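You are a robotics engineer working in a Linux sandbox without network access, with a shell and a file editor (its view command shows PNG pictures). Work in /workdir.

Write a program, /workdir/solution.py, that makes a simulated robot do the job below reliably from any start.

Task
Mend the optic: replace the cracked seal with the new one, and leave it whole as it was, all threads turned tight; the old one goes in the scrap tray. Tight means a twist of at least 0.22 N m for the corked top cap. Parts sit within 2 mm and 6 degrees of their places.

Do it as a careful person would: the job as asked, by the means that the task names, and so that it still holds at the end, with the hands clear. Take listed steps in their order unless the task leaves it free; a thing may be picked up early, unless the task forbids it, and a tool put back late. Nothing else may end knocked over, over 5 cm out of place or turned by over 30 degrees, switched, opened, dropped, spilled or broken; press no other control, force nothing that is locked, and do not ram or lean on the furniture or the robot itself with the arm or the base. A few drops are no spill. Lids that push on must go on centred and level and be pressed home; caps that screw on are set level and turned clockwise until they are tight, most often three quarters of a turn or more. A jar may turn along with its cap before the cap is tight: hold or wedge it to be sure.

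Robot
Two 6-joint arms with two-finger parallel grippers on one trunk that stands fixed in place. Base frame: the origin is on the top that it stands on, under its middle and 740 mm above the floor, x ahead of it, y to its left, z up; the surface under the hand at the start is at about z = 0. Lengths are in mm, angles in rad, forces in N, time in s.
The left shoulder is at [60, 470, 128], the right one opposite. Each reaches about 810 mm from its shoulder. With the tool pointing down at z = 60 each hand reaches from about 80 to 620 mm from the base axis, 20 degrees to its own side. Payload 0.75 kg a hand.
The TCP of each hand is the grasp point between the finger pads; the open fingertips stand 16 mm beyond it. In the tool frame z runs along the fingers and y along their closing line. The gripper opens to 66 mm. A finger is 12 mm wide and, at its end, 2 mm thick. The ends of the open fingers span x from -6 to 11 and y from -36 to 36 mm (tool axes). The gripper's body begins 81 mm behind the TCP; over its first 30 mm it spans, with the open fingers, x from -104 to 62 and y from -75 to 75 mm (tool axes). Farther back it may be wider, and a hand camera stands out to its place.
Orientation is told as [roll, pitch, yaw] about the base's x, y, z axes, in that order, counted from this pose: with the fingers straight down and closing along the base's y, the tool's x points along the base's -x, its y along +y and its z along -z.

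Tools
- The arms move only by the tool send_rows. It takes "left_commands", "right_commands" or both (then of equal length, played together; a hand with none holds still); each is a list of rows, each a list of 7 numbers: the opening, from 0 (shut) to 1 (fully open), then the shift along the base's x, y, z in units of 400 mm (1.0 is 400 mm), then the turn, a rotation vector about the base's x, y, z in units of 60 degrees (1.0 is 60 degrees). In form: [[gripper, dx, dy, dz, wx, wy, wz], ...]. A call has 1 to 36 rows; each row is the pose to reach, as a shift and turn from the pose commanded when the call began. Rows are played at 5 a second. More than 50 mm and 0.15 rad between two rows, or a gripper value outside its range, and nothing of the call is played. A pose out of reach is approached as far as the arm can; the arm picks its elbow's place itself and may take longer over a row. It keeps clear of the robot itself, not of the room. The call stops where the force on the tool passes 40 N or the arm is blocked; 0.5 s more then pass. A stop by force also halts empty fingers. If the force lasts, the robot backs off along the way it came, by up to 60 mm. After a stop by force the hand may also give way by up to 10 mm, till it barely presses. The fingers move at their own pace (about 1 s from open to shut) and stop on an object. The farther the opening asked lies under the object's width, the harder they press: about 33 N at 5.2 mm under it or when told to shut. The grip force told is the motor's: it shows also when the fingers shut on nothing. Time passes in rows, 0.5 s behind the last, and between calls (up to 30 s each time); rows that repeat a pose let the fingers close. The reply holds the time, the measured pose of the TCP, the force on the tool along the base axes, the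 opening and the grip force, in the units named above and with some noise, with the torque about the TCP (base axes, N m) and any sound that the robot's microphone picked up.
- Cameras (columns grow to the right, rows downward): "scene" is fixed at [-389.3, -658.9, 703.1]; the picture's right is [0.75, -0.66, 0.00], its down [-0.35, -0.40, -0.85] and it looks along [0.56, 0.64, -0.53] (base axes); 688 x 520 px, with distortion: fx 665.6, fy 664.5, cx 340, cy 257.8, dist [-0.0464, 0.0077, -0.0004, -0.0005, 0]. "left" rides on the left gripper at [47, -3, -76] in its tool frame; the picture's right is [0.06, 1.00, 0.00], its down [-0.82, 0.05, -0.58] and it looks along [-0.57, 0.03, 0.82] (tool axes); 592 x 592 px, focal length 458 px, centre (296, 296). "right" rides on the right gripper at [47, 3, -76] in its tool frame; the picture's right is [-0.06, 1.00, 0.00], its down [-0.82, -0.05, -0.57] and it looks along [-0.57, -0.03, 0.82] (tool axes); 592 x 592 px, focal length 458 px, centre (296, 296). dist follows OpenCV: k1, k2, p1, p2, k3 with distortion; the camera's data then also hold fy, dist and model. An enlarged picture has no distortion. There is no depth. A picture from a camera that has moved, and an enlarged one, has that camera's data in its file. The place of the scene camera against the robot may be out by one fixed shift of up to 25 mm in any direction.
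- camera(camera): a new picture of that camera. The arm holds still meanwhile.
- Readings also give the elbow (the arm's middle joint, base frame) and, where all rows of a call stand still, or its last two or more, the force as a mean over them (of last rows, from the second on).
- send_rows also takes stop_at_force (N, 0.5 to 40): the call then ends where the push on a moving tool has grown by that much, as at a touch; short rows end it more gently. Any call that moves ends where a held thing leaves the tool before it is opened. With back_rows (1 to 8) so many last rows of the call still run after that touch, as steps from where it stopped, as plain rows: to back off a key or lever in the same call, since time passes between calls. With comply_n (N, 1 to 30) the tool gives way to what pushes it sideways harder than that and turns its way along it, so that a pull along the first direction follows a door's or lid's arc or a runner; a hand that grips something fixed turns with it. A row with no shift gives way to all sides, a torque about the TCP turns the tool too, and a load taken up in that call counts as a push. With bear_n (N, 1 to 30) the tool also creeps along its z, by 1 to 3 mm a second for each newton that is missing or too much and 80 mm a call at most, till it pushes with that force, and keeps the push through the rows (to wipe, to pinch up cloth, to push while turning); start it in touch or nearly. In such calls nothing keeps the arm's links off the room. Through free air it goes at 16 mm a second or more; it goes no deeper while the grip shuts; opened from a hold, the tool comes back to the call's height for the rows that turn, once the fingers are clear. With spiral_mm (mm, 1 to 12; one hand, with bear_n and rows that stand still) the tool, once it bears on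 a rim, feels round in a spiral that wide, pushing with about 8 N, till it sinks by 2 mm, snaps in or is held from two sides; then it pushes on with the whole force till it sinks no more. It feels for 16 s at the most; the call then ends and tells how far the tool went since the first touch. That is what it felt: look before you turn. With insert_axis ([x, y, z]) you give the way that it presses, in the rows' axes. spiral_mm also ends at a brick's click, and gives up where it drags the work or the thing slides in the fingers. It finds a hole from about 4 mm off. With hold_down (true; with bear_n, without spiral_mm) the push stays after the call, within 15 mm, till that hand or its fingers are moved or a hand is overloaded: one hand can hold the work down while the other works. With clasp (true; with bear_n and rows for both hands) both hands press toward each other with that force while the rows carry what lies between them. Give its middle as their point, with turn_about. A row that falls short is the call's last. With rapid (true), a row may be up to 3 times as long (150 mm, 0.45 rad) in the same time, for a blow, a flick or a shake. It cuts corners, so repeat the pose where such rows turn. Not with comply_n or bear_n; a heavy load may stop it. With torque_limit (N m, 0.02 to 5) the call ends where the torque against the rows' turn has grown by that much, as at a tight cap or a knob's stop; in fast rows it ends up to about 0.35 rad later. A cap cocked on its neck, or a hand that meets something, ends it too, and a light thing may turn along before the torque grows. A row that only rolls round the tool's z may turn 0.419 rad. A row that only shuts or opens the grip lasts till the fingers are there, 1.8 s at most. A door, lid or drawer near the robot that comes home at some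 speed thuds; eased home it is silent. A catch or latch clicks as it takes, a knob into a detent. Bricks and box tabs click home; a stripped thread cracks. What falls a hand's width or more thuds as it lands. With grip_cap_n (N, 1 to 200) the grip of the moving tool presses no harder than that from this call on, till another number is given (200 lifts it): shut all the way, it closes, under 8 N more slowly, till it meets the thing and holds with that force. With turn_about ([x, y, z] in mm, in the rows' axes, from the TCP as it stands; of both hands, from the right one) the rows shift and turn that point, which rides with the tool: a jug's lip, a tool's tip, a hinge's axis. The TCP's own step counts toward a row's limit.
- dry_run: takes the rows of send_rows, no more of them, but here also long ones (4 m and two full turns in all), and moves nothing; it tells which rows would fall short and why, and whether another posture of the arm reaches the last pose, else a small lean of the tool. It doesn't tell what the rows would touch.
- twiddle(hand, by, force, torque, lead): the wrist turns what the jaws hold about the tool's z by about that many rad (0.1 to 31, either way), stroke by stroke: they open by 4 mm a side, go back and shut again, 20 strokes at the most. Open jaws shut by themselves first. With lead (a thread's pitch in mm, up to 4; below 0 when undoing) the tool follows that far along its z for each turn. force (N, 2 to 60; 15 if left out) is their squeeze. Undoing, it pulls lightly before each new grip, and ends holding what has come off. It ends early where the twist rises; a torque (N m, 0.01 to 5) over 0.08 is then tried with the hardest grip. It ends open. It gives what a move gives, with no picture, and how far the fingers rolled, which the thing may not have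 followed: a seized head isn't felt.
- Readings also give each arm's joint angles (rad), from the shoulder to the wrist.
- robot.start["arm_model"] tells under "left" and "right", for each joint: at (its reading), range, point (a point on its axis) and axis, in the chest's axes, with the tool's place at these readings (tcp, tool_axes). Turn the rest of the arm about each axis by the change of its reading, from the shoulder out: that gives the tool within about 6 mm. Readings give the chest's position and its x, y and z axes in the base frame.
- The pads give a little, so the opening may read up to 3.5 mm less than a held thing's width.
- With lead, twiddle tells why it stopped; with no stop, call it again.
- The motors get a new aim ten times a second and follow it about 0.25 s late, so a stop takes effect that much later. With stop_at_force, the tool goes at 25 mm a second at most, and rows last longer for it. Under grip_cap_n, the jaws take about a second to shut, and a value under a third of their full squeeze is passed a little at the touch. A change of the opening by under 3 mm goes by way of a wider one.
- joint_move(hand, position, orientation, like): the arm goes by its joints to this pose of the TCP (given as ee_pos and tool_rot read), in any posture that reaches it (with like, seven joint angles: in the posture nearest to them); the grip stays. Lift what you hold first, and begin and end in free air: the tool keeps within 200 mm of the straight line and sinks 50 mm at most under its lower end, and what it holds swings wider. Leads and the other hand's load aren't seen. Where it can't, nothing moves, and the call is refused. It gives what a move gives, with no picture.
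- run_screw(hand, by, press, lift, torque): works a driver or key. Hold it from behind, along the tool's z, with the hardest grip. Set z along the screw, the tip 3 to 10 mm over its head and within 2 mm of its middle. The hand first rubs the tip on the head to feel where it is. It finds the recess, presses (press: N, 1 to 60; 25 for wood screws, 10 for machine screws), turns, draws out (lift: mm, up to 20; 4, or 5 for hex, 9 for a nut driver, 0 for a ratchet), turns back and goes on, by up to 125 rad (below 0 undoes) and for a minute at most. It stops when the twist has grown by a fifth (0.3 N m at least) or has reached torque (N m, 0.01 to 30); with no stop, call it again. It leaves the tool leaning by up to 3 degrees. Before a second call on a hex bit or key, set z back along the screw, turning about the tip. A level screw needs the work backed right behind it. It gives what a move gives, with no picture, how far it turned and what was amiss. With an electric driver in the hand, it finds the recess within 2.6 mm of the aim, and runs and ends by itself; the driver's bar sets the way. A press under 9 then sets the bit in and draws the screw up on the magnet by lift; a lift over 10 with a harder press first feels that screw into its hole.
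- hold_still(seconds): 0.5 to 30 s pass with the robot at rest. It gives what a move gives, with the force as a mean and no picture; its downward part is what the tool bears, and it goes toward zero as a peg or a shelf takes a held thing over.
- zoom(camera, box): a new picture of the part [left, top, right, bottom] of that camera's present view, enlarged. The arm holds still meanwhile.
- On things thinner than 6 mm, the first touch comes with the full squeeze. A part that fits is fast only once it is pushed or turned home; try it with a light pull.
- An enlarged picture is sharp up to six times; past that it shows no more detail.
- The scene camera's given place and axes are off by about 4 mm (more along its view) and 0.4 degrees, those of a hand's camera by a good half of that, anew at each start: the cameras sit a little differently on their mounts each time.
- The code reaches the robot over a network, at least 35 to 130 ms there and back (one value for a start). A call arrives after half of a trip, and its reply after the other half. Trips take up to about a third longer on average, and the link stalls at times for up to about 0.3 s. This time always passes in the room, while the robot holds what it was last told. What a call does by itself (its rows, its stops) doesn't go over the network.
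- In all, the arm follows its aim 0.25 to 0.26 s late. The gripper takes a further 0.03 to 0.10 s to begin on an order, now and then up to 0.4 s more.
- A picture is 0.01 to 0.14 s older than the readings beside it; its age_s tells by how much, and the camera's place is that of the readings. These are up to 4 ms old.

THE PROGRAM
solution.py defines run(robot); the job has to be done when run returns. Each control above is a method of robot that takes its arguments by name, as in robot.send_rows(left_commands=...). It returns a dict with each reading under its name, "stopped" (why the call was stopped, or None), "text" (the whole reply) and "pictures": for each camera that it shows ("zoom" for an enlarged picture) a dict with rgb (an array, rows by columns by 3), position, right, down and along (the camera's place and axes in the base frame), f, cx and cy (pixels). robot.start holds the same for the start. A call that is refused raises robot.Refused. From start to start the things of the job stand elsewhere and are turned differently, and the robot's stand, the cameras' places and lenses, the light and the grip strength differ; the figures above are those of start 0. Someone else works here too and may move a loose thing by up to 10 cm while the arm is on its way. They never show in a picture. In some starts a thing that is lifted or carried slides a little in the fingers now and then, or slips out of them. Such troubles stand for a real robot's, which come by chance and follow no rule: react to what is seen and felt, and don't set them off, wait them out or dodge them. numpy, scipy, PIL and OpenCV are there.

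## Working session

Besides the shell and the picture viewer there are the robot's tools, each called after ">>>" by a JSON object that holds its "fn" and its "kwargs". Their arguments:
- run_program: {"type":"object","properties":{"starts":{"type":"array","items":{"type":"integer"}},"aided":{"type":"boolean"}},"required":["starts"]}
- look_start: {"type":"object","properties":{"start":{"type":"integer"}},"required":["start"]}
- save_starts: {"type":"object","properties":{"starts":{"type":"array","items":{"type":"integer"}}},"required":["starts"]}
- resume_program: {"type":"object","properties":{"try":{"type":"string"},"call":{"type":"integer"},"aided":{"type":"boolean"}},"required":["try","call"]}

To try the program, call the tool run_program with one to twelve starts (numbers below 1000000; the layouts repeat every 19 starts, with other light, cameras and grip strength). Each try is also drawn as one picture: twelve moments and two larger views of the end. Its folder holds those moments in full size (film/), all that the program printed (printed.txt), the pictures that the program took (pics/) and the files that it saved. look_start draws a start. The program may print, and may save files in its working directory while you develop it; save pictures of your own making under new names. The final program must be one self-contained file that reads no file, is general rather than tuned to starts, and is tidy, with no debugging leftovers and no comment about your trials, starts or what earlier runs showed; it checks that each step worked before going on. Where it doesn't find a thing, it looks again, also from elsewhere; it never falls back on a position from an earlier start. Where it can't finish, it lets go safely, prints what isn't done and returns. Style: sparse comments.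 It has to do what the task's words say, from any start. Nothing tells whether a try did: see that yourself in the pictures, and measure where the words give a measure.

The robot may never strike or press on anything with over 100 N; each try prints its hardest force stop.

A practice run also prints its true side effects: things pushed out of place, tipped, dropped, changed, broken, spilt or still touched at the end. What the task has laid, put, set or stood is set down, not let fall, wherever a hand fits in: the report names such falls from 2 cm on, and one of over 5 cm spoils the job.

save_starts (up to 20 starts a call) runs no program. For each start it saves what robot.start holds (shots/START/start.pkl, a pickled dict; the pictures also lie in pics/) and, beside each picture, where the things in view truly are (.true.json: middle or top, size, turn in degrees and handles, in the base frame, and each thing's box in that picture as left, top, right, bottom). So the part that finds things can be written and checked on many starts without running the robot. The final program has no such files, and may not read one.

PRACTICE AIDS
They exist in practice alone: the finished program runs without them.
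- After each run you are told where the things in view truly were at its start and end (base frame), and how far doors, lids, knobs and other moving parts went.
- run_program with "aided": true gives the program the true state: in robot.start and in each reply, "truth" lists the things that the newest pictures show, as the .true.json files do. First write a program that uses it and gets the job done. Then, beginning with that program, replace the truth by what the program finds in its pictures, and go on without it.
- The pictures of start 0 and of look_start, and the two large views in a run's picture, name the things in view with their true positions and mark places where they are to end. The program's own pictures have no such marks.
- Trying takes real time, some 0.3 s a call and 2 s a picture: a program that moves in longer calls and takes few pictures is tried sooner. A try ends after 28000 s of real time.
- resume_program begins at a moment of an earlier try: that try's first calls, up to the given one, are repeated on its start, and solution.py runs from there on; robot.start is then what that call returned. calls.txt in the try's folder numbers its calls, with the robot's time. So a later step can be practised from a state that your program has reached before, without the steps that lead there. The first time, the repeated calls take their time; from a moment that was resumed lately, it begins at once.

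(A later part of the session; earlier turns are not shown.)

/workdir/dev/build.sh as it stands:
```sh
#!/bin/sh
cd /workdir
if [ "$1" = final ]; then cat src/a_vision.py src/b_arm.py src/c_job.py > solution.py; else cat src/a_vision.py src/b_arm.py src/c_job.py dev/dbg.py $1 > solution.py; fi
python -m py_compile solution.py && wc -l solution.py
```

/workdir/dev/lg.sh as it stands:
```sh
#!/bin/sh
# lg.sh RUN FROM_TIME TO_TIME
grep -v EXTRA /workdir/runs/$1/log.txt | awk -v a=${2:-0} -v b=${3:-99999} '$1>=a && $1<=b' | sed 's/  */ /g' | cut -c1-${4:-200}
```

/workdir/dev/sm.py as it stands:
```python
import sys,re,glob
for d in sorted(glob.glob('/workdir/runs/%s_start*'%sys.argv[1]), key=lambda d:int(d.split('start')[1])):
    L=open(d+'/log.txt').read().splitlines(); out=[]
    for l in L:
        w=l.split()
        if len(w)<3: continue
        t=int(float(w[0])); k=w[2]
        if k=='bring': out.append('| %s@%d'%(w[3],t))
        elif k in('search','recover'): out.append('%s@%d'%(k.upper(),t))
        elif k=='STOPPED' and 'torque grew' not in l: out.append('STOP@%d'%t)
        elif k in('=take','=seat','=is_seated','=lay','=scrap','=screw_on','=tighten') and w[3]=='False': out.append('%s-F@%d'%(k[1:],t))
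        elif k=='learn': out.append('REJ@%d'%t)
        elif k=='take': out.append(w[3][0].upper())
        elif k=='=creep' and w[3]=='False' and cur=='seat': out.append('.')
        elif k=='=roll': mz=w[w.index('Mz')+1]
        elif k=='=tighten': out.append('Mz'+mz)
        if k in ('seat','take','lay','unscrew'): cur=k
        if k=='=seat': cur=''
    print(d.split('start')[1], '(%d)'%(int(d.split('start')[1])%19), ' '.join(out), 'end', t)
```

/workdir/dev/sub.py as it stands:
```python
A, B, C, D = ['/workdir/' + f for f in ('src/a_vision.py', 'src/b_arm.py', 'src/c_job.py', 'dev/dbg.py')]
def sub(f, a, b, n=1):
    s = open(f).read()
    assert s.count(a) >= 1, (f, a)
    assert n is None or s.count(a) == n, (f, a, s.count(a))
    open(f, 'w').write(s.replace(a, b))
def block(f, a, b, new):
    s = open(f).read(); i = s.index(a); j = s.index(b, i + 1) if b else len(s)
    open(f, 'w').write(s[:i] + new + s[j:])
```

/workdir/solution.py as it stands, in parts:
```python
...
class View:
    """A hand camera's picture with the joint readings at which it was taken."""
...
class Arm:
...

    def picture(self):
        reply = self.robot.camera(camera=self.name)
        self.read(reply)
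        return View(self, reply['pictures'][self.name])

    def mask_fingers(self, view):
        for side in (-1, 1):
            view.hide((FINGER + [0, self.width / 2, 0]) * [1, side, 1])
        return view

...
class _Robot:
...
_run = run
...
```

>>> {"fn": "run_program", "kwargs": {"starts": [20,26,28,30,31,32,33,35,36,37], "aided": true}}

```text
start 20: the program crashed; ended at 11 s after 4 calls; force stops 0; side effects: none; picture: runs/025_start20/film.png
truly, at the start (base frame, mm): seal middle [170.0, -120.0, 6.0], turned -169.0 degrees; sight tube middle [140.0, 60.0, 99.0], turned -90.0 degrees; corked top cap middle [140.0, 60.0, 140.0], turned -90.0 degrees; cracked seal middle [140.0, 60.0, 76.0], turned -90.0 degrees; scrap tray top [120.0, 310.0, 4.0], turned -86.0 degrees; scrap tray middle [120.0, 310.0, 14.0], turned -86.0 degrees; leaflet middle [450.0, 59.0, 133.0], turned -93.0 degrees
truly, at the end (base frame, mm): seal middle [170.0, -120.0, 6.0], turned -169.0 degrees; sight tube middle [140.0, 60.0, 99.0], turned -90.0 degrees; corked top cap middle [140.0, 60.0, 140.0], turned -90.0 degrees; cracked seal middle [140.0, 60.0, 76.0], turned -90.0 degrees; scrap tray top [120.0, 310.0, 4.0], turned -86.0 degrees; scrap tray middle [120.0, 310.0, 14.0], turned -86.0 degrees
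Traceback (most recent call last):
  File "solution.py", line 1240, in run
    try: _run(_Robot(robot))
         ~~~~^^^^^^^^^^^^^^^
  File "solution.py", line 1160, in run
    steps[0][1]()
    ~~~~~~~~~~~^^
  File "solution.py", line 1194, in g
    try: r = f(s, *a, **k)
             ~^^^^^^^^^^^^
  File "solution.py", line 845, in survey
    for batch in self.lookouts():
                 ~~~~~~~~~~~~~^^
  File "solution.py", line 838, in lookouts
    views.append(self.look(arm))
                 ~~~~~~~~~^^^^^
  File "solution.py", line 1194, in g
    try: r = f(s, *a, **k)
             ~^^^^^^^^^^^^
  File "solution.py", line 666, in look
    view = arm.mask_fingers(arm.picture())
                            ~~~~~~~~~~~^^
  File "solution.py", line 1209, in _picture
    v = _pic(s); j = _S['job']; pic = dict(_S['reply']['pictures'][s.name]); pic['rgb'] = cv2.imencode('.png', pic['rgb'])[1]
  File "solution.py", line 542, in picture
    self.read(reply)
    ~~~~~~~~~^^^^^^^
  File "solution.py", line 414, in read
    R = Rotation.from_euler('xyz', reply[self.name + '_tool_rot']).as_matrix() @ DOWN
                                   ~~~~~^^^^^^^^^^^^^^^^^^^^^^^^^
KeyError: 'left_tool_rot'

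start 26: the program crashed; ended at 11 s after 4 calls; force stops 0; side effects: none; picture: runs/025_start26/film.png
truly, at the start (base frame, mm): seal middle [138.0, 65.0, 6.0], turned 39.0 degrees; sight tube middle [10.0, 90.0, 99.0], turned 90.0 degrees; corked top cap middle [10.0, 90.0, 140.0], turned 90.0 degrees; cracked seal middle [10.0, 90.0, 76.0], turned 90.0 degrees; scrap tray top [30.0, -160.0, 4.0], turned 94.0 degrees
truly, at the end (base frame, mm): seal middle [138.0, 65.0, 6.0], turned 39.0 degrees; sight tube middle [10.0, 90.0, 99.0], turned 90.0 degrees; corked top cap middle [10.0, 90.0, 140.0], turned 90.0 degrees; cracked seal middle [10.0, 90.0, 76.0], turned 90.0 degrees; scrap tray top [30.0, -160.0, 4.0], turned 94.0 degrees; scrap tray middle [30.0, -160.0, 14.0], turned 94.0 degrees
Traceback (most recent call last):
  File "solution.py", line 1240, in run
    try: _run(_Robot(robot))
         ~~~~^^^^^^^^^^^^^^^
  File "solution.py", line 1160, in run
    steps[0][1]()
    ~~~~~~~~~~~^^
  File "solution.py", line 1194, in g
    try: r = f(s, *a, **k)
             ~^^^^^^^^^^^^
  File "solution.py", line 845, in survey
    for batch in self.lookouts():
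                 ~~~~~~~~~~~~~^^
  File "solution.py", line 838, in lookouts
    views.append(self.look(arm))
                 ~~~~~~~~~^^^^^
  File "solution.py", line 1194, in g
    try: r = f(s, *a, **k)
             ~^^^^^^^^^^^^
  File "solution.py", line 666, in look
    view = arm.mask_fingers(arm.picture())
                            ~~~~~~~~~~~^^
  File "solution.py", line 1209, in _picture
    v = _pic(s); j = _S['job']; pic = dict(_S['reply']['pictures'][s.name]); pic['rgb'] = cv2.imencode('.png', pic['rgb'])[1]
  File "solution.py", line 542, in picture
    self.read(reply)
    ~~~~~~~~~^^^^^^^
  File "solution.py", line 414, in read
    R = Rotation.from_euler('xyz', reply[self.name + '_tool_rot']).as_matrix() @ DOWN
                                   ~~~~~^^^^^^^^^^^^^^^^^^^^^^^^^
KeyError: 'left_tool_rot'

start 28: the program crashed; ended at 12 s after 5 calls; force stops 0; side effects: none; picture: runs/025_start28/film.png
truly, at the start (base frame, mm): seal middle [253.0, 69.0, 6.0], turned -168.0 degrees; sight tube middle [160.0, 40.0, 99.0], turned 90.0 degrees; corked top cap middle [160.0, 40.0, 140.0], turned 90.0 degrees; cracked seal middle [160.0, 40.0, 76.0], turned 90.0 degrees; scrap tray top [180.0, -210.0, 4.0], turned 94.0 degrees; scrap tray middle [180.0, -210.0, 14.0], turned 94.0 degrees
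truly, at the end (base frame, mm): seal middle [253.0, 69.0, 6.0], turned -168.0 degrees; sight tube middle [160.0, 40.0, 99.0], turned 90.0 degrees; corked top cap middle [160.0, 40.0, 140.0], turned 90.0 degrees; cracked seal middle [160.0, 40.0, 76.0], turned 90.0 degrees; scrap tray top [180.0, -210.0, 4.0], turned 94.0 degrees; scrap tray middle [180.0, -210.0, 14.0], turned 94.0 degrees
Traceback (most recent call last):
  File "solution.py", line 1240, in run
    try: _run(_Robot(robot))
         ~~~~^^^^^^^^^^^^^^^
  File "solution.py", line 1160, in run
    steps[0][1]()
    ~~~~~~~~~~~^^
  File "solution.py", line 1194, in g
    try: r = f(s, *a, **k)
             ~^^^^^^^^^^^^
  File "solution.py", line 845, in survey
    for batch in self.lookouts():
                 ~~~~~~~~~~~~~^^
  File "solution.py", line 838, in lookouts
    views.append(self.look(arm))
                 ~~~~~~~~~^^^^^
  File "solution.py", line 1194, in g
    try: r = f(s, *a, **k)
             ~^^^^^^^^^^^^
  File "solution.py", line 666, in look
    view = arm.mask_fingers(arm.picture())
                            ~~~~~~~~~~~^^
  File "solution.py", line 1209, in _picture
    v = _pic(s); j = _S['job']; pic = dict(_S['reply']['pictures'][s.name]); pic['rgb'] = cv2.imencode('.png', pic['rgb'])[1]
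  File "solution.py", line 542, in picture
    self.read(reply)
    ~~~~~~~~~^^^^^^^
  File "solution.py", line 414, in read
    R = Rotation.from_euler('xyz', reply[self.name + '_tool_rot']).as_matrix() @ DOWN
                                   ~~~~~^^^^^^^^^^^^^^^^^^^^^^^^^
KeyError: 'left_tool_rot'

start 30: the program crashed; ended at 11 s after 4 calls; force stops 0; side effects: none; picture: runs/025_start30/film.png
truly, at the start (base frame, mm): seal middle [270.0, -188.0, 6.0], turned 136.0 degrees; sight tube middle [140.0, -90.0, 99.0], turned -90.0 degrees; corked top cap middle [140.0, -90.0, 140.0], turned -90.0 degrees; cracked seal middle [140.0, -90.0, 76.0], turned -90.0 degrees; scrap tray top [120.0, 160.0, 4.0], turned -86.0 degrees; leaflet middle [420.0, -220.0, 133.0], turned -91.0 degrees
truly, at the end (base frame, mm): seal middle [270.0, -188.0, 6.0], turned 136.0 degrees; sight tube middle [140.0, -90.0, 99.0], turned -90.0 degrees; corked top cap middle [140.0, -90.0, 140.0], turned -90.0 degrees; cracked seal middle [140.0, -90.0, 76.0], turned -90.0 degrees; scrap tray top [120.0, 160.0, 4.0], turned -86.0 degrees; leaflet middle [420.0, -220.0, 133.0], turned -91.0 degrees; scrap tray middle [120.0, 160.0, 14.0], turned -86.0 degrees
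Traceback (most recent call last):
  File "solution.py", line 1240, in run
    try: _run(_Robot(robot))
         ~~~~^^^^^^^^^^^^^^^
  File "solution.py", line 1160, in run
    steps[0][1]()
    ~~~~~~~~~~~^^
  File "solution.py", line 1194, in g
    try: r = f(s, *a, **k)
             ~^^^^^^^^^^^^
  File "solution.py", line 845, in survey
    for batch in self.lookouts():
                 ~~~~~~~~~~~~~^^
  File "solution.py", line 838, in lookouts
    views.append(self.look(arm))
                 ~~~~~~~~~^^^^^
  File "solution.py", line 1194, in g
    try: r = f(s, *a, **k)
             ~^^^^^^^^^^^^
  File "solution.py", line 666, in look
    view = arm.mask_fingers(arm.picture())
                            ~~~~~~~~~~~^^
  File "solution.py", line 1209, in _picture
    v = _pic(s); j = _S['job']; pic = dict(_S['reply']['pictures'][s.name]); pic['rgb'] = cv2.imencode('.png', pic['rgb'])[1]
  File "solution.py", line 542, in picture
    self.read(reply)
    ~~~~~~~~~^^^^^^^
  File "solution.py", line 414, in read
    R = Rotation.from_euler('xyz', reply[self.name + '_tool_rot']).as_matrix() @ DOWN
                                   ~~~~~^^^^^^^^^^^^^^^^^^^^^^^^^
KeyError: 'left_tool_rot'

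start 31: the program crashed; ended at 11 s after 4 calls; force stops 0; side effects: none; picture: runs/025_start31/film.png
truly, at the start (base frame, mm): seal middle [3.0, -271.0, 6.0], turned -155.0 degrees; sight tube middle [140.0, -40.0, 99.0], turned -90.0 degrees; corked top cap middle [140.0, -40.0, 140.0], turned -90.0 degrees; cracked seal middle [140.0, -40.0, 76.0], turned -90.0 degrees; scrap tray top [120.0, 210.0, 4.0], turned -86.0 degrees; leaflet middle [434.0, -154.0, 133.0], turned -94.0 degrees
truly, at the end (base frame, mm): seal middle [3.0, -271.0, 6.0], turned -155.0 degrees; sight tube middle [140.0, -40.0, 99.0], turned -90.0 degrees; corked top cap middle [140.0, -40.0, 140.0], turned -90.0 degrees; cracked seal middle [140.0, -40.0, 76.0], turned -90.0 degrees; scrap tray top [120.0, 210.0, 4.0], turned -86.0 degrees; scrap tray middle [120.0, 210.0, 14.0], turned -86.0 degrees; leaflet middle [434.0, -154.0, 133.0], turned -94.0 degrees
Traceback (most recent call last):
  File "solution.py", line 1240, in run
    try: _run(_Robot(robot))
         ~~~~^^^^^^^^^^^^^^^
  File "solution.py", line 1160, in run
    steps[0][1]()
    ~~~~~~~~~~~^^
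  File "solution.py", line 1194, in g
    try: r = f(s, *a, **k)
             ~^^^^^^^^^^^^
  File "solution.py", line 845, in survey
    for batch in self.lookouts():
                 ~~~~~~~~~~~~~^^
  File "solution.py", line 838, in lookouts
    views.append(self.look(arm))
                 ~~~~~~~~~^^^^^
  File "solution.py", line 1194, in g
    try: r = f(s, *a, **k)
             ~^^^^^^^^^^^^
  File "solution.py", line 666, in look
    view = arm.mask_fingers(arm.picture())
                            ~~~~~~~~~~~^^
  File "solution.py", line 1209, in _picture
    v = _pic(s); j = _S['job']; pic = dict(_S['reply']['pictures'][s.name]); pic['rgb'] = cv2.imencode('.png', pic['rgb'])[1]
  File "solution.py", line 542, in picture
    self.read(reply)
    ~~~~~~~~~^^^^^^^
  File "solution.py", line 414, in read
    R = Rotation.from_euler('xyz', reply[self.name + '_tool_rot']).as_matrix() @ DOWN
                                   ~~~~~^^^^^^^^^^^^^^^^^^^^^^^^^
KeyError: 'left_tool_rot'

start 32: the program crashed; ended at 11 s after 4 calls; force stops 0; side effects: none; picture: runs/025_start32/film.png
truly, at the start (base frame, mm): seal middle [49.0, -205.0, 6.0], turned 100.0 degrees; sight tube middle [140.0, -90.0, 99.0], turned -90.0 degrees; corked top cap middle [140.0, -90.0, 140.0], turned -90.0 degrees; cracked seal middle [140.0, -90.0, 76.0], turned -90.0 degrees; leaflet middle [362.0, -221.0, 133.0], turned -87.0 degrees
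truly, at the end (base frame, mm): seal middle [49.0, -205.0, 6.0], turned 100.0 degrees; sight tube middle [140.0, -90.0, 99.0], turned -90.0 degrees; corked top cap middle [140.0, -90.0, 140.0], turned -90.0 degrees; cracked seal middle [140.0, -90.0, 76.0], turned -90.0 degrees; scrap tray top [120.0, 160.0, 4.0], turned -86.0 degrees; leaflet middle [362.0, -221.0, 133.0], turned -87.0 degrees; scrap tray middle [120.0, 160.0, 14.0], turned -86.0 degrees
Traceback (most recent call last):
  File "solution.py", line 1240, in run
    try: _run(_Robot(robot))
         ~~~~^^^^^^^^^^^^^^^
  File "solution.py", line 1160, in run
    steps[0][1]()
    ~~~~~~~~~~~^^
  File "solution.py", line 1194, in g
    try: r = f(s, *a, **k)
             ~^^^^^^^^^^^^
  File "solution.py", line 845, in survey
    for batch in self.lookouts():
                 ~~~~~~~~~~~~~^^
  File "solution.py", line 838, in lookouts
    views.append(self.look(arm))
                 ~~~~~~~~~^^^^^
  File "solution.py", line 1194, in g
    try: r = f(s, *a, **k)
             ~^^^^^^^^^^^^
  File "solution.py", line 666, in look
    view = arm.mask_fingers(arm.picture())
                            ~~~~~~~~~~~^^
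  File "solution.py", line 1209, in _picture
    v = _pic(s); j = _S['job']; pic = dict(_S['reply']['pictures'][s.name]); pic['rgb'] = cv2.imencode('.png', pic['rgb'])[1]
  File "solution.py", line 542, in picture
    self.read(reply)
    ~~~~~~~~~^^^^^^^
  File "solution.py", line 414, in read
    R = Rotation.from_euler('xyz', reply[self.name + '_tool_rot']).as_matrix() @ DOWN
                                   ~~~~~^^^^^^^^^^^^^^^^^^^^^^^^^
KeyError: 'left_tool_rot'

start 33: the program crashed; ended at 12 s after 5 calls; force stops 0; side effects: none; picture: runs/025_start33/film.png
truly, at the start (base frame, mm): seal middle [226.0, -159.0, 6.0], turned 178.0 degrees; sight tube middle [140.0, -40.0, 99.0], turned -90.0 degrees; corked top cap middle [140.0, -40.0, 140.0], turned -90.0 degrees; cracked seal middle [140.0, -40.0, 76.0], turned -90.0 degrees; scrap tray top [120.0, 210.0, 4.0], turned -86.0 degrees; leaflet middle [422.0, -172.0, 133.0], turned -77.0 degrees; scrap tray middle [120.0, 210.0, 14.0], turned -86.0 degrees
truly, at the end (base frame, mm): seal middle [226.0, -159.0, 6.0], turned 178.0 degrees; sight tube middle [140.0, -40.0, 99.0], turned -90.0 degrees; corked top cap middle [140.0, -40.0, 140.0], turned -90.0 degrees; cracked seal middle [140.0, -40.0, 76.0], turned -90.0 degrees; scrap tray top [120.0, 210.0, 4.0], turned -86.0 degrees; scrap tray middle [120.0, 210.0, 14.0], turned -86.0 degrees; leaflet middle [422.0, -172.0, 133.0], turned -77.0 degrees
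Traceback (most recent call last):
  File "solution.py", line 1240, in run
    try: _run(_Robot(robot))
         ~~~~^^^^^^^^^^^^^^^
  File "solution.py", line 1160, in run
    steps[0][1]()
    ~~~~~~~~~~~^^
  File "solution.py", line 1194, in g
    try: r = f(s, *a, **k)
             ~^^^^^^^^^^^^
  File "solution.py", line 845, in survey
    for batch in self.lookouts():
                 ~~~~~~~~~~~~~^^
  File "solution.py", line 838, in lookouts
    views.append(self.look(arm))
                 ~~~~~~~~~^^^^^
  File "solution.py", line 1194, in g
    try: r = f(s, *a, **k)
             ~^^^^^^^^^^^^
  File "solution.py", line 666, in look
    view = arm.mask_fingers(arm.picture())
                            ~~~~~~~~~~~^^
  File "solution.py", line 1209, in _picture
    v = _pic(s); j = _S['job']; pic = dict(_S['reply']['pictures'][s.name]); pic['rgb'] = cv2.imencode('.png', pic['rgb'])[1]
  File "solution.py", line 542, in picture
    self.read(reply)
    ~~~~~~~~~^^^^^^^
  File "solution.py", line 414, in read
    R = Rotation.from_euler('xyz', reply[self.name + '_tool_rot']).as_matrix() @ DOWN
                                   ~~~~~^^^^^^^^^^^^^^^^^^^^^^^^^
KeyError: 'left_tool_rot'

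start 35: the program crashed; ended at 11 s after 4 calls; force stops 0; side effects: none; picture: runs/025_start35/film.png
truly, at the start (base frame, mm): seal middle [98.0, -219.0, 6.0], turned 141.0 degrees; sight tube middle [90.0, -90.0, 99.0], turned -90.0 degrees; corked top cap middle [90.0, -90.0, 140.0], turned -90.0 degrees; cracked seal middle [90.0, -90.0, 76.0], turned -90.0 degrees; scrap tray top [70.0, 160.0, 4.0], turned -86.0 degrees; leaflet middle [379.0, -187.0, 133.0], turned -103.0 degrees
truly, at the end (base frame, mm): seal middle [98.0, -219.0, 6.0], turned 141.0 degrees; sight tube middle [90.0, -90.0, 99.0], turned -90.0 degrees; corked top cap middle [90.0, -90.0, 140.0], turned -90.0 degrees; cracked seal middle [90.0, -90.0, 76.0], turned -90.0 degrees; scrap tray top [70.0, 160.0, 4.0], turned -86.0 degrees; leaflet middle [379.0, -187.0, 133.0], turned -103.0 degrees; scrap tray middle [70.0, 160.0, 14.0], turned -86.0 degrees
Traceback (most recent call last):
  File "solution.py", line 1240, in run
    try: _run(_Robot(robot))
         ~~~~^^^^^^^^^^^^^^^
  File "solution.py", line 1160, in run
    steps[0][1]()
    ~~~~~~~~~~~^^
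  File "solution.py", line 1194, in g
    try: r = f(s, *a, **k)
             ~^^^^^^^^^^^^
  File "solution.py", line 845, in survey
    for batch in self.lookouts():
                 ~~~~~~~~~~~~~^^
  File "solution.py", line 838, in lookouts
    views.append(self.look(arm))
                 ~~~~~~~~~^^^^^
  File "solution.py", line 1194, in g
    try: r = f(s, *a, **k)
             ~^^^^^^^^^^^^
  File "solution.py", line 666, in look
    view = arm.mask_fingers(arm.picture())
                            ~~~~~~~~~~~^^
  File "solution.py", line 1209, in _picture
    v = _pic(s); j = _S['job']; pic = dict(_S['reply']['pictures'][s.name]); pic['rgb'] = cv2.imencode('.png', pic['rgb'])[1]
  File "solution.py", line 542, in picture
    self.read(reply)
    ~~~~~~~~~^^^^^^^
  File "solution.py", line 414, in read
    R = Rotation.from_euler('xyz', reply[self.name + '_tool_rot']).as_matrix() @ DOWN
                                   ~~~~~^^^^^^^^^^^^^^^^^^^^^^^^^
KeyError: 'left_tool_rot'

start 36: the program crashed; ended at 12 s after 5 calls; force stops 0; side effects: none; picture: runs/025_start36/film.png
truly, at the start (base frame, mm): seal middle [92.0, -171.0, 6.0], turned 61.0 degrees; sight tube middle [140.0, -40.0, 99.0], turned -90.0 degrees; corked top cap middle [140.0, -40.0, 140.0], turned -90.0 degrees; cracked seal middle [140.0, -40.0, 76.0], turned -90.0 degrees; scrap tray top [120.0, 210.0, 4.0], turned -86.0 degrees; leaflet middle [355.0, -206.0, 133.0], turned -80.0 degrees; scrap tray middle [120.0, 210.0, 14.0], turned -86.0 degrees
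truly, at the end (base frame, mm): seal middle [92.0, -171.0, 6.0], turned 61.0 degrees; sight tube middle [140.0, -40.0, 99.0], turned -90.0 degrees; corked top cap middle [140.0, -40.0, 140.0], turned -90.0 degrees; cracked seal middle [140.0, -40.0, 76.0], turned -90.0 degrees; scrap tray top [120.0, 210.0, 4.0], turned -86.0 degrees; leaflet middle [355.0, -206.0, 133.0], turned -80.0 degrees; scrap tray middle [120.0, 210.0, 14.0], turned -86.0 degrees
Traceback (most recent call last):
  File "solution.py", line 1240, in run
    try: _run(_Robot(robot))
         ~~~~^^^^^^^^^^^^^^^
  File "solution.py", line 1160, in run
    steps[0][1]()
    ~~~~~~~~~~~^^
  File "solution.py", line 1194, in g
    try: r = f(s, *a, **k)
             ~^^^^^^^^^^^^
  File "solution.py", line 845, in survey
    for batch in self.lookouts():
                 ~~~~~~~~~~~~~^^
  File "solution.py", line 838, in lookouts
    views.append(self.look(arm))
                 ~~~~~~~~~^^^^^
  File "solution.py", line 1194, in g
    try: r = f(s, *a, **k)
             ~^^^^^^^^^^^^
  File "solution.py", line 666, in look
    view = arm.mask_fingers(arm.picture())
                            ~~~~~~~~~~~^^
  File "solution.py", line 1209, in _picture
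    v = _pic(s); j = _S['job']; pic = dict(_S['reply']['pictures'][s.name]); pic['rgb'] = cv2.imencode('.png', pic['rgb'])[1]
  File "solution.py", line 542, in picture
    self.read(reply)
    ~~~~~~~~~^^^^^^^
  File "solution.py", line 414, in read
    R = Rotation.from_euler('xyz', reply[self.name + '_tool_rot']).as_matrix() @ DOWN
                                   ~~~~~^^^^^^^^^^^^^^^^^^^^^^^^^
KeyError: 'left_tool_rot'

start 37: the program crashed; ended at 11 s after 4 calls; force stops 0; side effects: none; picture: runs/025_start37/film.png
truly, at the start (base frame, mm): seal middle [116.0, 129.0, 6.0], turned -74.0 degrees; sight tube middle [140.0, 10.0, 99.0], turned -90.0 degrees; corked top cap middle [140.0, 10.0, 140.0], turned -90.0 degrees; cracked seal middle [140.0, 10.0, 76.0], turned -90.0 degrees; scrap tray top [120.0, 260.0, 4.0], turned -86.0 degrees; scrap tray middle [120.0, 260.0, 14.0], turned -86.0 degrees; leaflet middle [392.0, 24.0, 133.0], turned -78.0 degrees
truly, at the end (base frame, mm): seal middle [116.0, 129.0, 6.0], turned -74.0 degrees; sight tube middle [140.0, 10.0, 99.0], turned -90.0 degrees; corked top cap middle [140.0, 10.0, 140.0], turned -90.0 degrees; cracked seal middle [140.0, 10.0, 76.0], turned -90.0 degrees; scrap tray top [120.0, 260.0, 4.0], turned -86.0 degrees; scrap tray middle [120.0, 260.0, 14.0], turned -86.0 degrees; leaflet middle [392.0, 24.0, 133.0], turned -78.0 degrees
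Traceback (most recent call last):
  File "solution.py", line 1240, in run
    try: _run(_Robot(robot))
         ~~~~^^^^^^^^^^^^^^^
  File "solution.py", line 1160, in run
    steps[0][1]()
    ~~~~~~~~~~~^^
  File "solution.py", line 1194, in g
    try: r = f(s, *a, **k)
             ~^^^^^^^^^^^^
  File "solution.py", line 845, in survey
    for batch in self.lookouts():
                 ~~~~~~~~~~~~~^^
  File "solution.py", line 838, in lookouts
    views.append(self.look(arm))
                 ~~~~~~~~~^^^^^
  File "solution.py", line 1194, in g
    try: r = f(s, *a, **k)
             ~^^^^^^^^^^^^
  File "solution.py", line 666, in look
    view = arm.mask_fingers(arm.picture())
                            ~~~~~~~~~~~^^
  File "solution.py", line 1209, in _picture
    v = _pic(s); j = _S['job']; pic = dict(_S['reply']['pictures'][s.name]); pic['rgb'] = cv2.imencode('.png', pic['rgb'])[1]
  File "solution.py", line 542, in picture
    self.read(reply)
    ~~~~~~~~~^^^^^^^
  File "solution.py", line 414, in read
    R = Rotation.from_euler('xyz', reply[self.name + '_tool_rot']).as_matrix() @ DOWN
                                   ~~~~~^^^^^^^^^^^^^^^^^^^^^^^^^
KeyError: 'left_tool_rot'
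```

```bash
cd /workdir && python - <<'E'
import sys; sys.path.insert(0,'dev')
from sub import *
block(B, "    def picture(self):", "    def mask_fingers", '''    def picture(self):
        return View(self, self.robot.camera(camera=self.name)['pictures'][self.name])

''')
sub(D, '''    try: _run(_Robot(robot))
''', '''    try: _run(_Robot(robot))
    except Exception as e: traceback.print_exc(file=_F); print('CRASH', repr(e))
''')
E
dev/build.sh; python -m pyflakes solution.py 2>&1 | head
```

```text
1242 solution.py
python3.13: No module named pyflakes
```

>>> {"fn": "run_program", "kwargs": {"starts": [20,26,28,30,31,32,35,36], "aided": true}}

```text
start 20: the program ran to its end; ended at 617 s after 366 calls; force stops 0; side effects: none; picture: runs/026_start20/film.png
truly, at the start (base frame, mm): seal middle [170.0, -120.0, 6.0], turned -169.0 degrees; sight tube middle [140.0, 60.0, 99.0], turned -90.0 degrees; corked top cap middle [140.0, 60.0, 140.0], turned -90.0 degrees; cracked seal middle [140.0, 60.0, 76.0], turned -90.0 degrees; scrap tray top [120.0, 310.0, 4.0], turned -86.0 degrees; scrap tray middle [120.0, 310.0, 14.0], turned -86.0 degrees; leaflet middle [450.0, 59.0, 133.0], turned -93.0 degrees
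truly, at the end (base frame, mm): seal middle [140.0, 59.0, 75.0], turned -159.0 degrees; sight tube middle [140.0, 59.0, 99.0], turned -96.0 degrees; corked top cap middle [140.0, 60.0, 140.0], turned -38.0 degrees; cracked seal middle [117.0, 310.0, 10.0], turned -177.0 degrees; scrap tray top [120.0, 310.0, 4.0], turned -86.0 degrees; scrap tray middle [120.0, 310.0, 14.0], turned -86.0 degrees
The optic is mended.

start 26: the program ran to its end; ended at 866 s after 525 calls; force stops 0; side effects: none; picture: runs/026_start26/film.png
truly, at the start (base frame, mm): seal middle [138.0, 65.0, 6.0], turned 39.0 degrees; sight tube middle [10.0, 90.0, 99.0], turned 90.0 degrees; corked top cap middle [10.0, 90.0, 140.0], turned 90.0 degrees; cracked seal middle [10.0, 90.0, 76.0], turned 90.0 degrees; scrap tray top [30.0, -160.0, 4.0], turned 94.0 degrees
truly, at the end (base frame, mm): seal middle [10.0, 90.0, 75.0], turned 12.0 degrees; sight tube middle [10.0, 90.0, 99.0], turned 80.0 degrees; corked top cap middle [10.0, 90.0, 140.0], turned 106.0 degrees; cracked seal middle [32.0, -161.0, 10.0], turned 176.0 degrees; scrap tray top [30.0, -160.0, 4.0], turned 94.0 degrees; scrap tray middle [30.0, -160.0, 14.0], turned 94.0 degrees
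The optic is mended.

start 28: the program ran to its end; ended at 589 s after 354 calls; force stops 0; side effects: none; picture: runs/026_start28/film.png
truly, at the start (base frame, mm): seal middle [253.0, 69.0, 6.0], turned -168.0 degrees; sight tube middle [160.0, 40.0, 99.0], turned 90.0 degrees; corked top cap middle [160.0, 40.0, 140.0], turned 90.0 degrees; cracked seal middle [160.0, 40.0, 76.0], turned 90.0 degrees; scrap tray top [180.0, -210.0, 4.0], turned 94.0 degrees; scrap tray middle [180.0, -210.0, 14.0], turned 94.0 degrees
truly, at the end (base frame, mm): seal middle [160.0, 40.0, 75.0], turned 179.0 degrees; sight tube middle [160.0, 40.0, 99.0], turned 97.0 degrees; corked top cap middle [160.0, 40.0, 140.0], turned 15.0 degrees; cracked seal middle [182.0, -212.0, 10.0], turned 29.0 degrees; scrap tray top [180.0, -210.0, 4.0], turned 94.0 degrees; scrap tray middle [180.0, -210.0, 14.0], turned 94.0 degrees
The optic is mended.

start 30: the program ran to its end; ended at 697 s after 432 calls; force stops 0; side effects: none; picture: runs/026_start30/film.png
truly, at the start (base frame, mm): seal middle [270.0, -188.0, 6.0], turned 136.0 degrees; sight tube middle [140.0, -90.0, 99.0], turned -90.0 degrees; corked top cap middle [140.0, -90.0, 140.0], turned -90.0 degrees; cracked seal middle [140.0, -90.0, 76.0], turned -90.0 degrees; scrap tray top [120.0, 160.0, 4.0], turned -86.0 degrees; leaflet middle [420.0, -220.0, 133.0], turned -91.0 degrees
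truly, at the end (base frame, mm): seal middle [140.0, -90.0, 75.0], turned 160.0 degrees; sight tube middle [141.0, -90.0, 99.0], turned -151.0 degrees; corked top cap middle [140.0, -90.0, 140.0], turned 73.0 degrees; cracked seal middle [123.0, 162.0, 10.0], turned -139.0 degrees; scrap tray top [120.0, 160.0, 4.0], turned -86.0 degrees; leaflet middle [420.0, -220.0, 133.0], turned -91.0 degrees; scrap tray middle [120.0, 160.0, 14.0], turned -86.0 degrees
The optic is mended.

start 31: the program ran to its end; ended at 635 s after 395 calls; force stops 0; side effects: none; picture: runs/026_start31/film.png
truly, at the start (base frame, mm): seal middle [3.0, -271.0, 6.0], turned -155.0 degrees; sight tube middle [140.0, -40.0, 99.0], turned -90.0 degrees; corked top cap middle [140.0, -40.0, 140.0], turned -90.0 degrees; cracked seal middle [140.0, -40.0, 76.0], turned -90.0 degrees; scrap tray top [120.0, 210.0, 4.0], turned -86.0 degrees; leaflet middle [434.0, -154.0, 133.0], turned -94.0 degrees
truly, at the end (base frame, mm): seal middle [140.0, -40.0, 75.0], turned 176.0 degrees; sight tube middle [139.0, -41.0, 99.0], turned -115.0 degrees; corked top cap middle [140.0, -40.0, 140.0], turned 56.0 degrees; cracked seal middle [143.0, 234.0, 10.0], turned -59.0 degrees; scrap tray top [134.0, 215.0, 4.0], turned -87.0 degrees; scrap tray middle [134.0, 215.0, 14.0], turned -87.0 degrees; leaflet middle [434.0, -154.0, 133.0], turned -94.0 degrees
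The optic is mended.

start 32: the program ran to its end; ended at 315 s after 179 calls; force stops 0; side effects: none; picture: runs/026_start32/film.png
truly, at the start (base frame, mm): seal middle [49.0, -205.0, 6.0], turned 100.0 degrees; sight tube middle [140.0, -90.0, 99.0], turned -90.0 degrees; corked top cap middle [140.0, -90.0, 140.0], turned -90.0 degrees; cracked seal middle [140.0, -90.0, 76.0], turned -90.0 degrees; leaflet middle [362.0, -221.0, 133.0], turned -87.0 degrees
truly, at the end (base frame, mm): seal middle [49.0, -205.0, 6.0], turned 100.0 degrees; sight tube middle [205.0, 28.0, 21.0], turned -88.0 degrees; corked top cap middle [147.0, -227.0, 20.0], turned 24.0 degrees; cracked seal middle [4.0, -143.0, 6.0], turned 84.0 degrees; scrap tray top [120.0, 160.0, 4.0], turned -86.0 degrees; leaflet middle [362.0, -221.0, 133.0], turned -87.0 degrees; scrap tray middle [120.0, 160.0, 14.0], turned -86.0 degrees
Stopped: there is no free place on the table. Not done: scrap the cracked seal, fit the new seal, fit the tube, screw the cap tight.

start 35: the program ran to its end; ended at 630 s after 375 calls; force stops 0; side effects: none; picture: runs/026_start35/film.png
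truly, at the start (base frame, mm): seal middle [98.0, -219.0, 6.0], turned 141.0 degrees; sight tube middle [90.0, -90.0, 99.0], turned -90.0 degrees; corked top cap middle [90.0, -90.0, 140.0], turned -90.0 degrees; cracked seal middle [90.0, -90.0, 76.0], turned -90.0 degrees; scrap tray top [70.0, 160.0, 4.0], turned -86.0 degrees; leaflet middle [379.0, -187.0, 133.0], turned -103.0 degrees
truly, at the end (base frame, mm): seal middle [90.0, -89.0, 75.0], turned 95.0 degrees; sight tube middle [90.0, -89.0, 99.0], turned -103.0 degrees; corked top cap middle [90.0, -90.0, 140.0], turned -30.0 degrees; cracked seal middle [73.0, 160.0, 10.0], turned -171.0 degrees; scrap tray top [70.0, 160.0, 4.0], turned -86.0 degrees; leaflet middle [379.0, -187.0, 133.0], turned -103.0 degrees; scrap tray middle [70.0, 160.0, 14.0], turned -86.0 degrees
The optic is mended.

start 36: the program ran to its end; ended at 601 s after 358 calls; force stops 1, the hardest at 43 N; side effects: none; picture: runs/026_start36/film.png
truly, at the start (base frame, mm): seal middle [92.0, -171.0, 6.0], turned 61.0 degrees; sight tube middle [140.0, -40.0, 99.0], turned -90.0 degrees; corked top cap middle [140.0, -40.0, 140.0], turned -90.0 degrees; cracked seal middle [140.0, -40.0, 76.0], turned -90.0 degrees; scrap tray top [120.0, 210.0, 4.0], turned -86.0 degrees; leaflet middle [355.0, -206.0, 133.0], turned -80.0 degrees; scrap tray middle [120.0, 210.0, 14.0], turned -86.0 degrees
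truly, at the end (base frame, mm): seal middle [140.0, -40.0, 75.0], turned 56.0 degrees; sight tube middle [140.0, -41.0, 99.0], turned 156.0 degrees; corked top cap middle [140.0, -40.0, 140.0], turned 112.0 degrees; cracked seal middle [120.0, 213.0, 10.0], turned -144.0 degrees; scrap tray top [120.0, 210.0, 4.0], turned -86.0 degrees; leaflet middle [355.0, -206.0, 133.0], turned -80.0 degrees; scrap tray middle [120.0, 210.0, 14.0], turned -86.0 degrees
The optic is mended.
```

```bash
cd /workdir && python dev/sm.py 026 | cut -c1-400
```

```text
20 (1) | cap@24 L | tube@223 L | cracked@264 L | new@318 R . | tube@393 L . | cap@457 L . Mz0.52 end 617
26 (7) | cap@25 L | tube@227 L | cracked@267 L R | new@376 L take-F@388 L . | tube@455 L take-F@478 L . | cap@520 L . Mz0.51 end 866
28 (9) | cap@25 L | tube@206 L | cracked@243 R | new@300 L . | tube@363 L . | cap@412 L . Mz0.53 end 589
30 (11) | cap@24 R | tube@201 R | cracked@242 R L take-F@305 L SEARCH@307 take-F@331 L | new@381 R . | tube@436 R . | cap@487 R . seat-F@534 screw_on-F@550 R . Mz0.55 end 697
31 (12) | cap@24 R | tube@225 R | cracked@267 L | new@325 R . | tube@402 R . | cap@454 R . Mz0.56 end 635
32 (13) | cap@23 R | tube@203 R | cracked@241 R end 315
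35 (16) | cap@24 R | tube@206 R | cracked@249 R L | new@349 R . | tube@402 R . | cap@450 R . Mz0.61 end 629
36 (17) | cap@25 R | tube@216 R | cracked@261 L STOP@295 | new@326 R . | tube@374 R . | cap@422 R . Mz0.54 end 601
```

```bash
cd /workdir && dev/lg.sh 026_start31 298 326 170; echo; dev/lg.sh 026_start36 284 327 170
```

```text
 301.7 c181 =travel left [112.4 266.5 147.7] yaw -61 miss [ 1.2 0.7 -2.8]
 301.7 c182 =look L21 [0.94] hand[113.6 267.2 144.9] optic[141.3 -38.7] held[ 4.2 0.1 16.2] t2.2 -> [111.6 271.2 134.2] t1.7 TRUE[111. 271. 132.] t2
 301.7 c182 =find True scrap tray [0.05, 0.3, 0.3, 0.3, 0.3, 0.02] [137.2 232.5 11.4] t0.0 TRUE[120. 210. 14.] t0
 301.7 c182 =inspect_tray 
 301.7 c182 lay left [137.2 232.5 4. ] 
 305.6 c183 =travel left [139.5 228.3 65. ] yaw -60 miss [ 0.4 2. -0.8]
 305.6 c184 =look L22 [0.96] hand[139.9 230.3 64.2] optic[141.3 -38.7] held[ 4.2 0.1 16.2] t2.4 -> [137.6 234.6 53.7] t0.1 TRUE[137. 235. 53.] t1
 307.9 c185 =goto True [-0.3 -0.9 11.5 -0.2 -0.1 -0.2]
 316.9 c193 =creep False to 5.0 at [139.4 225.5 21.1] [137.1 229.7 10.5] t0.5 TRUE[137. 231. 10.] t1
 322.0 c196 =lay True 
 322.0 c196 inspect_tray left cracked seal
 325.8 c198 =travel left [115.1 271.7 147.4] yaw -60 miss [-0.2 1.3 -1.4]
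 325.8 c199 =look L23 [] hand[114.9 273. 146. ] optic[141.3 -38.7] 
 325.8 c199 =find True scrap tray [0.2, 0.55, 0.54, 0.11, 0.99] [133. 219.5 18. ] t0.0 TRUE[134. 215. 14.] t0
 325.8 c199 =find True cracked seal [0.77] [144. 234.1 8. ] t0.0 TRUE[143. 234. 10.] t0
 325.8 c199 =inspect_tray 
 325.8 c199 =scrap True 
 325.8 c199 bring new seal 
 325.8 c199 take right new seal

 286.0 c167 =creep True to 97.1 at [135.6 -43.2 96.3] 
 287.4 c168 =goto True [ 0.1 -0.5 9.7 0.5 -0.7 0. ]
 289.4 c170 =creep True to 87.1 at [135.9 -41.8 86.4] 
 290.8 c171 =close w 41.7
 294.0 c174 =creep False to 98.3 at [136.3 -41.8 86.4] [136.7 -37. 75.4] t0.8 TRUE[140. -40. 76.] t0
 295.4 c175 STOPPED stopped in row 4 (left hand): the force on the tool passed its limit at 43 N (the readings are from after the stop); the commanded pose is now the mea
 295.4 c176 =look L20 [0.1, 0.07, 0.0, 0.27, 0.23, 0.07] hand[135.8 -41.6 86. ] optic[136.5 -34.3] held[ 4.8 0. 16.5] t0.0 -> [136.2 -36.4 75.1] t1.7 TRUE[139. -40. 76.] 
 295.4 c176 =take True 
 295.4 c176 scrap left
 295.4 c176 inspect_tray left
 304.3 c178 =travel left [153.4 247. 153.7] yaw -146 miss [-1. -1.7 5.9]
 304.3 c179 =look L21 [1.0] hand[152.4 245.3 159.7] optic[136.5 -34.3] held[ 4.8 0. 16.5] t0.8 -> [156.3 247.9 148.6] t1.9 TRUE[160. 245. 149.] t3
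 304.3 c179 =find True scrap tray [0.97] [117.9 215.9 15.3] t0.0 TRUE[120. 210. 14.] t0
 304.3 c179 =inspect_tray 
 304.3 c179 lay left [117.9 215.9 4. ] 
 307.2 c180 =travel left [113.7 213.1 65.4] yaw -145 miss [1.1 0.6 4.1]
 307.2 c181 =look L22 [1.0] hand[114.8 213.7 69.5] optic[136.4 -34.3] held[ 4.9 0. 16.3] t0.7 -> [118.9 216.5 58.7] t0.5 TRUE[122. 213. 59.] t1
 309.6 c182 =goto True [ 0.3 1.6 14.6 0.4 0.3 0. ]
 317.7 c189 =creep False to 5.3 at [113.7 213.6 20.2] [117.9 216.6 9.4] t0.8 TRUE[120. 213. 10.] t0
 322.7 c192 =lay True 
 322.7 c192 inspect_tray left cracked seal
 326.5 c194 =travel left [155.2 241.1 151.3] yaw -145 miss [0.2 2.4 0.9]
 326.5 c195 =look L23 [] hand[155.4 243.5 152.3] optic[136.4 -34.3] 
 326.5 c195 =find True scrap tray [0.98] [117.4 215.8 12.8] t0.0 TRUE[120. 210. 14.] t0
 326.5 c195 =find True cracked seal [0.64, 0.65] [114.7 215.4 4.8] t0.0 TRUE[120. 213. 10.] t0
 326.5 c195 =inspect_tray 
 326.5 c195 =scrap True 
 326.5 c195 bring new seal 
 326.5 c195 take right new seal
```

```bash
cd /workdir && dev/lg.sh 026_start30 286 338 170; echo;  dev/lg.sh 026_start30 510 536 170; echo; dev/lg.sh 026_start26 380 396 170;  dev/lg.sh 026_start26 460 480 170
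```

```text
 288.9 c165 =travel right [ 170. -330. 330.] yaw 94 miss [-0.5 -1.3 -0.5]
 295.9 c167 =travel left [256.5 -41.4 85. ] yaw -91 miss [-1.8 1.6 -6. ]
 295.9 c168 =look L22 [] hand[254.7 -39.8 79. ] optic[140.1 -91.8] 
 295.9 c168 =find True cracked seal [0.96] [252.8 -43.4 6. ] t0.0 TRUE[257. -36. 6.] t0
 295.9 c168 =sight True 
 297.6 c169 =goto True [-0.2 -1. 1.1 -0.3 0.1 -0.3]
 302.8 c173 =creep True to 29.8 at [255.6 -48.7 31.8] 
 302.8 c173 =goto True [ 1.9 1.1 14. 0.1 0.2 0.1]
 302.8 c174 =look L23 [] hand[255.6 -48.7 31.8] optic[140.9 -92.1] 
 302.8 c174 =find False cracked seal [0.0] [252.8 -43.4 6. ] t0.0 TRUE[305. 49. 6.] t0
 302.8 c174 =sight False 
 305.8 c176 =take False 
 305.8 c176 take left cracked seal
 307.8 c177 =travel left [251.9 -47.3 85. ] yaw -103 miss [-0.1 -0.5 1. ]
 307.8 c178 =look L24 [] hand[251.8 -47.8 86. ] optic[140.9 -92.1] 
 307.8 c178 =find False cracked seal [0.0] [252.8 -43.4 6. ] t0.0 TRUE[305. 49. 6.] t0
 307.8 c178 =sight False 
 307.8 c178 search cracked seal
 316.2 c181 =travel left [170. 330. 330.] yaw -94 miss [ 1.6 -0. 3.7]
 317.8 c183 =look L25 [] hand[170.4 329.4 331.9] optic[140.9 -92.1] 
 320.3 c185 =look L26 [] hand[169.7 329.8 330.7] optic[140.9 -92.1] 
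 323.7 c187 =look L27 [] hand[170.3 330. 330. ] optic[140.9 -92.1] 
 325.5 c189 =look L28 [] hand[ 169.1 -330.3 330.9] optic[140.9 -92.1] 
 328.1 c191 =look L29 [] hand[ 170.3 -330.4 328.6] optic[140.9 -92.1] 
 331.6 c193 =look L30 [] hand[ 170.5 -330.2 330.6] optic[140.9 -92.1] 
 331.6 c193 =find True cracked seal [0.0, 0.04, 0.0, 0.0, 0.0, 0.88] [309.1 43. 5.4] t0.0 TRUE[305. 49. 6.] t0
 331.6 c193 =search 
 331.6 c193 =take False 
 331.6 c193 take left cracked seal

 510.1 c325 =look L53 [0.68] hand[ 55.3 -183.3 46.8] optic[142.4 -91.6] held[ 0.4 -0.4 20.5] t1.0 -> [ 55.5 -182.9 46.3] t3.3 TRUE[ 55. -183. 48.] t3
 510.1 c325 =take True 
 510.1 c325 screw_on right
 510.1 c325 =stroke [-25.4 180.8]
 510.1 c325 seat right 3.1563455291182643 124.16
 510.1 c325 approach right 
 515.8 c327 =travel right [142.3 -92. 165.5] yaw -179 miss [ 0. -1.6 -4.5]
 515.8 c328 =look L54 [0.72, 0.9] hand[142.4 -93.6 161. ] optic[142.5 -91.6] held[ 0.7 -0.4 20.3] t1.0 -> [142.7 -93.2 160.7] t0.5 TRUE[141. -92. 162.] t1
 515.8 c328 =approach 
 518.0 c329 =goto True [-0.1 0.6 -2.3 0.6 0. 0. ]
 518.0 c329 =goto True [ 0.1 1.4 9.7 -1.2 0.4 0. ]
 518.0 c330 =look L55 [0.75, 0.9] hand[142.1 -91.3 161.1] optic[142.5 -91.5] held[ 0.7 -0.3 20.4] t1.3 -> [142.3 -90.9 160.7] t0.3 TRUE[141. -90. 162.] t1
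 520.1 c331 =goto True [ 0.3 -0.2 10.3 -1.7 0.1 0. ]
 526.9 c337 =creep False to 136.6 at [141.3 -90.7 142.3] [141.5 -90.3 141.8] t2.9 TRUE[140. -90. 144.] t0
 526.9 c338 =look L56 [0.51, 0.87] hand[141.4 -90.6 142.2] optic[142.6 -91.5] held[ 1.7 0.1 20.6] t7.8 -> [140.3 -90.7 141.5] t6.6 TRUE[140. -90. 144.] t0
 532.0 c342 =creep True to 157.6 at [142.3 -91.8 157.9] [141.2 -91.9 157.1] t6.8 TRUE[141. -91. 159.] t2
 532.0 c343 =look L57 [0.57, 0.88] hand[142.2 -91.7 157.9] optic[142.6 -91.5] held[ 1.5 0.2 20.6] t7.2 -> [141.2 -92. 157.2] t6.1 TRUE[141. -91. 159.] t2
 534.1 c344 =seat False 
 534.1 c344 lay_aside right
 534.1 c344 lay right [208. 24. 0.]

 382.5 c226 =travel right [ 170. -330. 330.] yaw 94 miss [-1.5 -1.6 -0.4]
 388.6 c228 =travel left [139.4 55.7 85. ] yaw -124 miss [-0.8 -0.7 -4.7]
 388.6 c229 =look L28 [] hand[138.6 55. 80.3] optic[17.5 87.5] 
 388.6 c229 =find True new seal [0.0, 1.0] [121.2 -19. 3.4] t0.0 TRUE[116. -17. 6.] t0
 388.6 c229 =sight True 
 388.6 c229 =take False 
 388.6 c229 take left new seal
 393.1 c230 =travel left [123.8 -22. 85. ] yaw -48 miss [-1. 0.7 -2.3]
 393.1 c231 =look L29 [] hand[122.8 -21.3 82.7] optic[17.5 87.6] 
 393.1 c231 =find True new seal [1.0] [121.9 -18.5 4.9] t0.0 TRUE[116. -17. 6.] t0
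 393.1 c231 =sight True 
 471.1 c279 =travel left [134.7 159.7 85. ] yaw 169 miss [-1. 0.9 0.2]
 471.1 c280 =look L36 [] hand[133.8 160.6 85.2] optic[17.2 87.5] 
 471.1 c280 =find True tube [0.64, 0.61] [139. 154.8 17.1] t0.0 TRUE[135. 157. 21.] t0
 471.1 c280 =sight True 
 473.0 c281 =goto True [-0.6 -1.1 -1.4 -0.3 -0. 0.2]
 475.3 c282 =goto True [ 0.3 -0.5 10. -0. 0.1 0.1]
 475.3 c283 =look L37 [] hand[136. 152.1 34.1] optic[17.6 87.3] 
 475.3 c283 =find False tube [0.46] [139. 154.8 17.1] t0.0 TRUE[135. 157. 21.] t0
 475.3 c283 =sight False 
 478.5 c285 =take False 
 478.5 c285 take left tube
```

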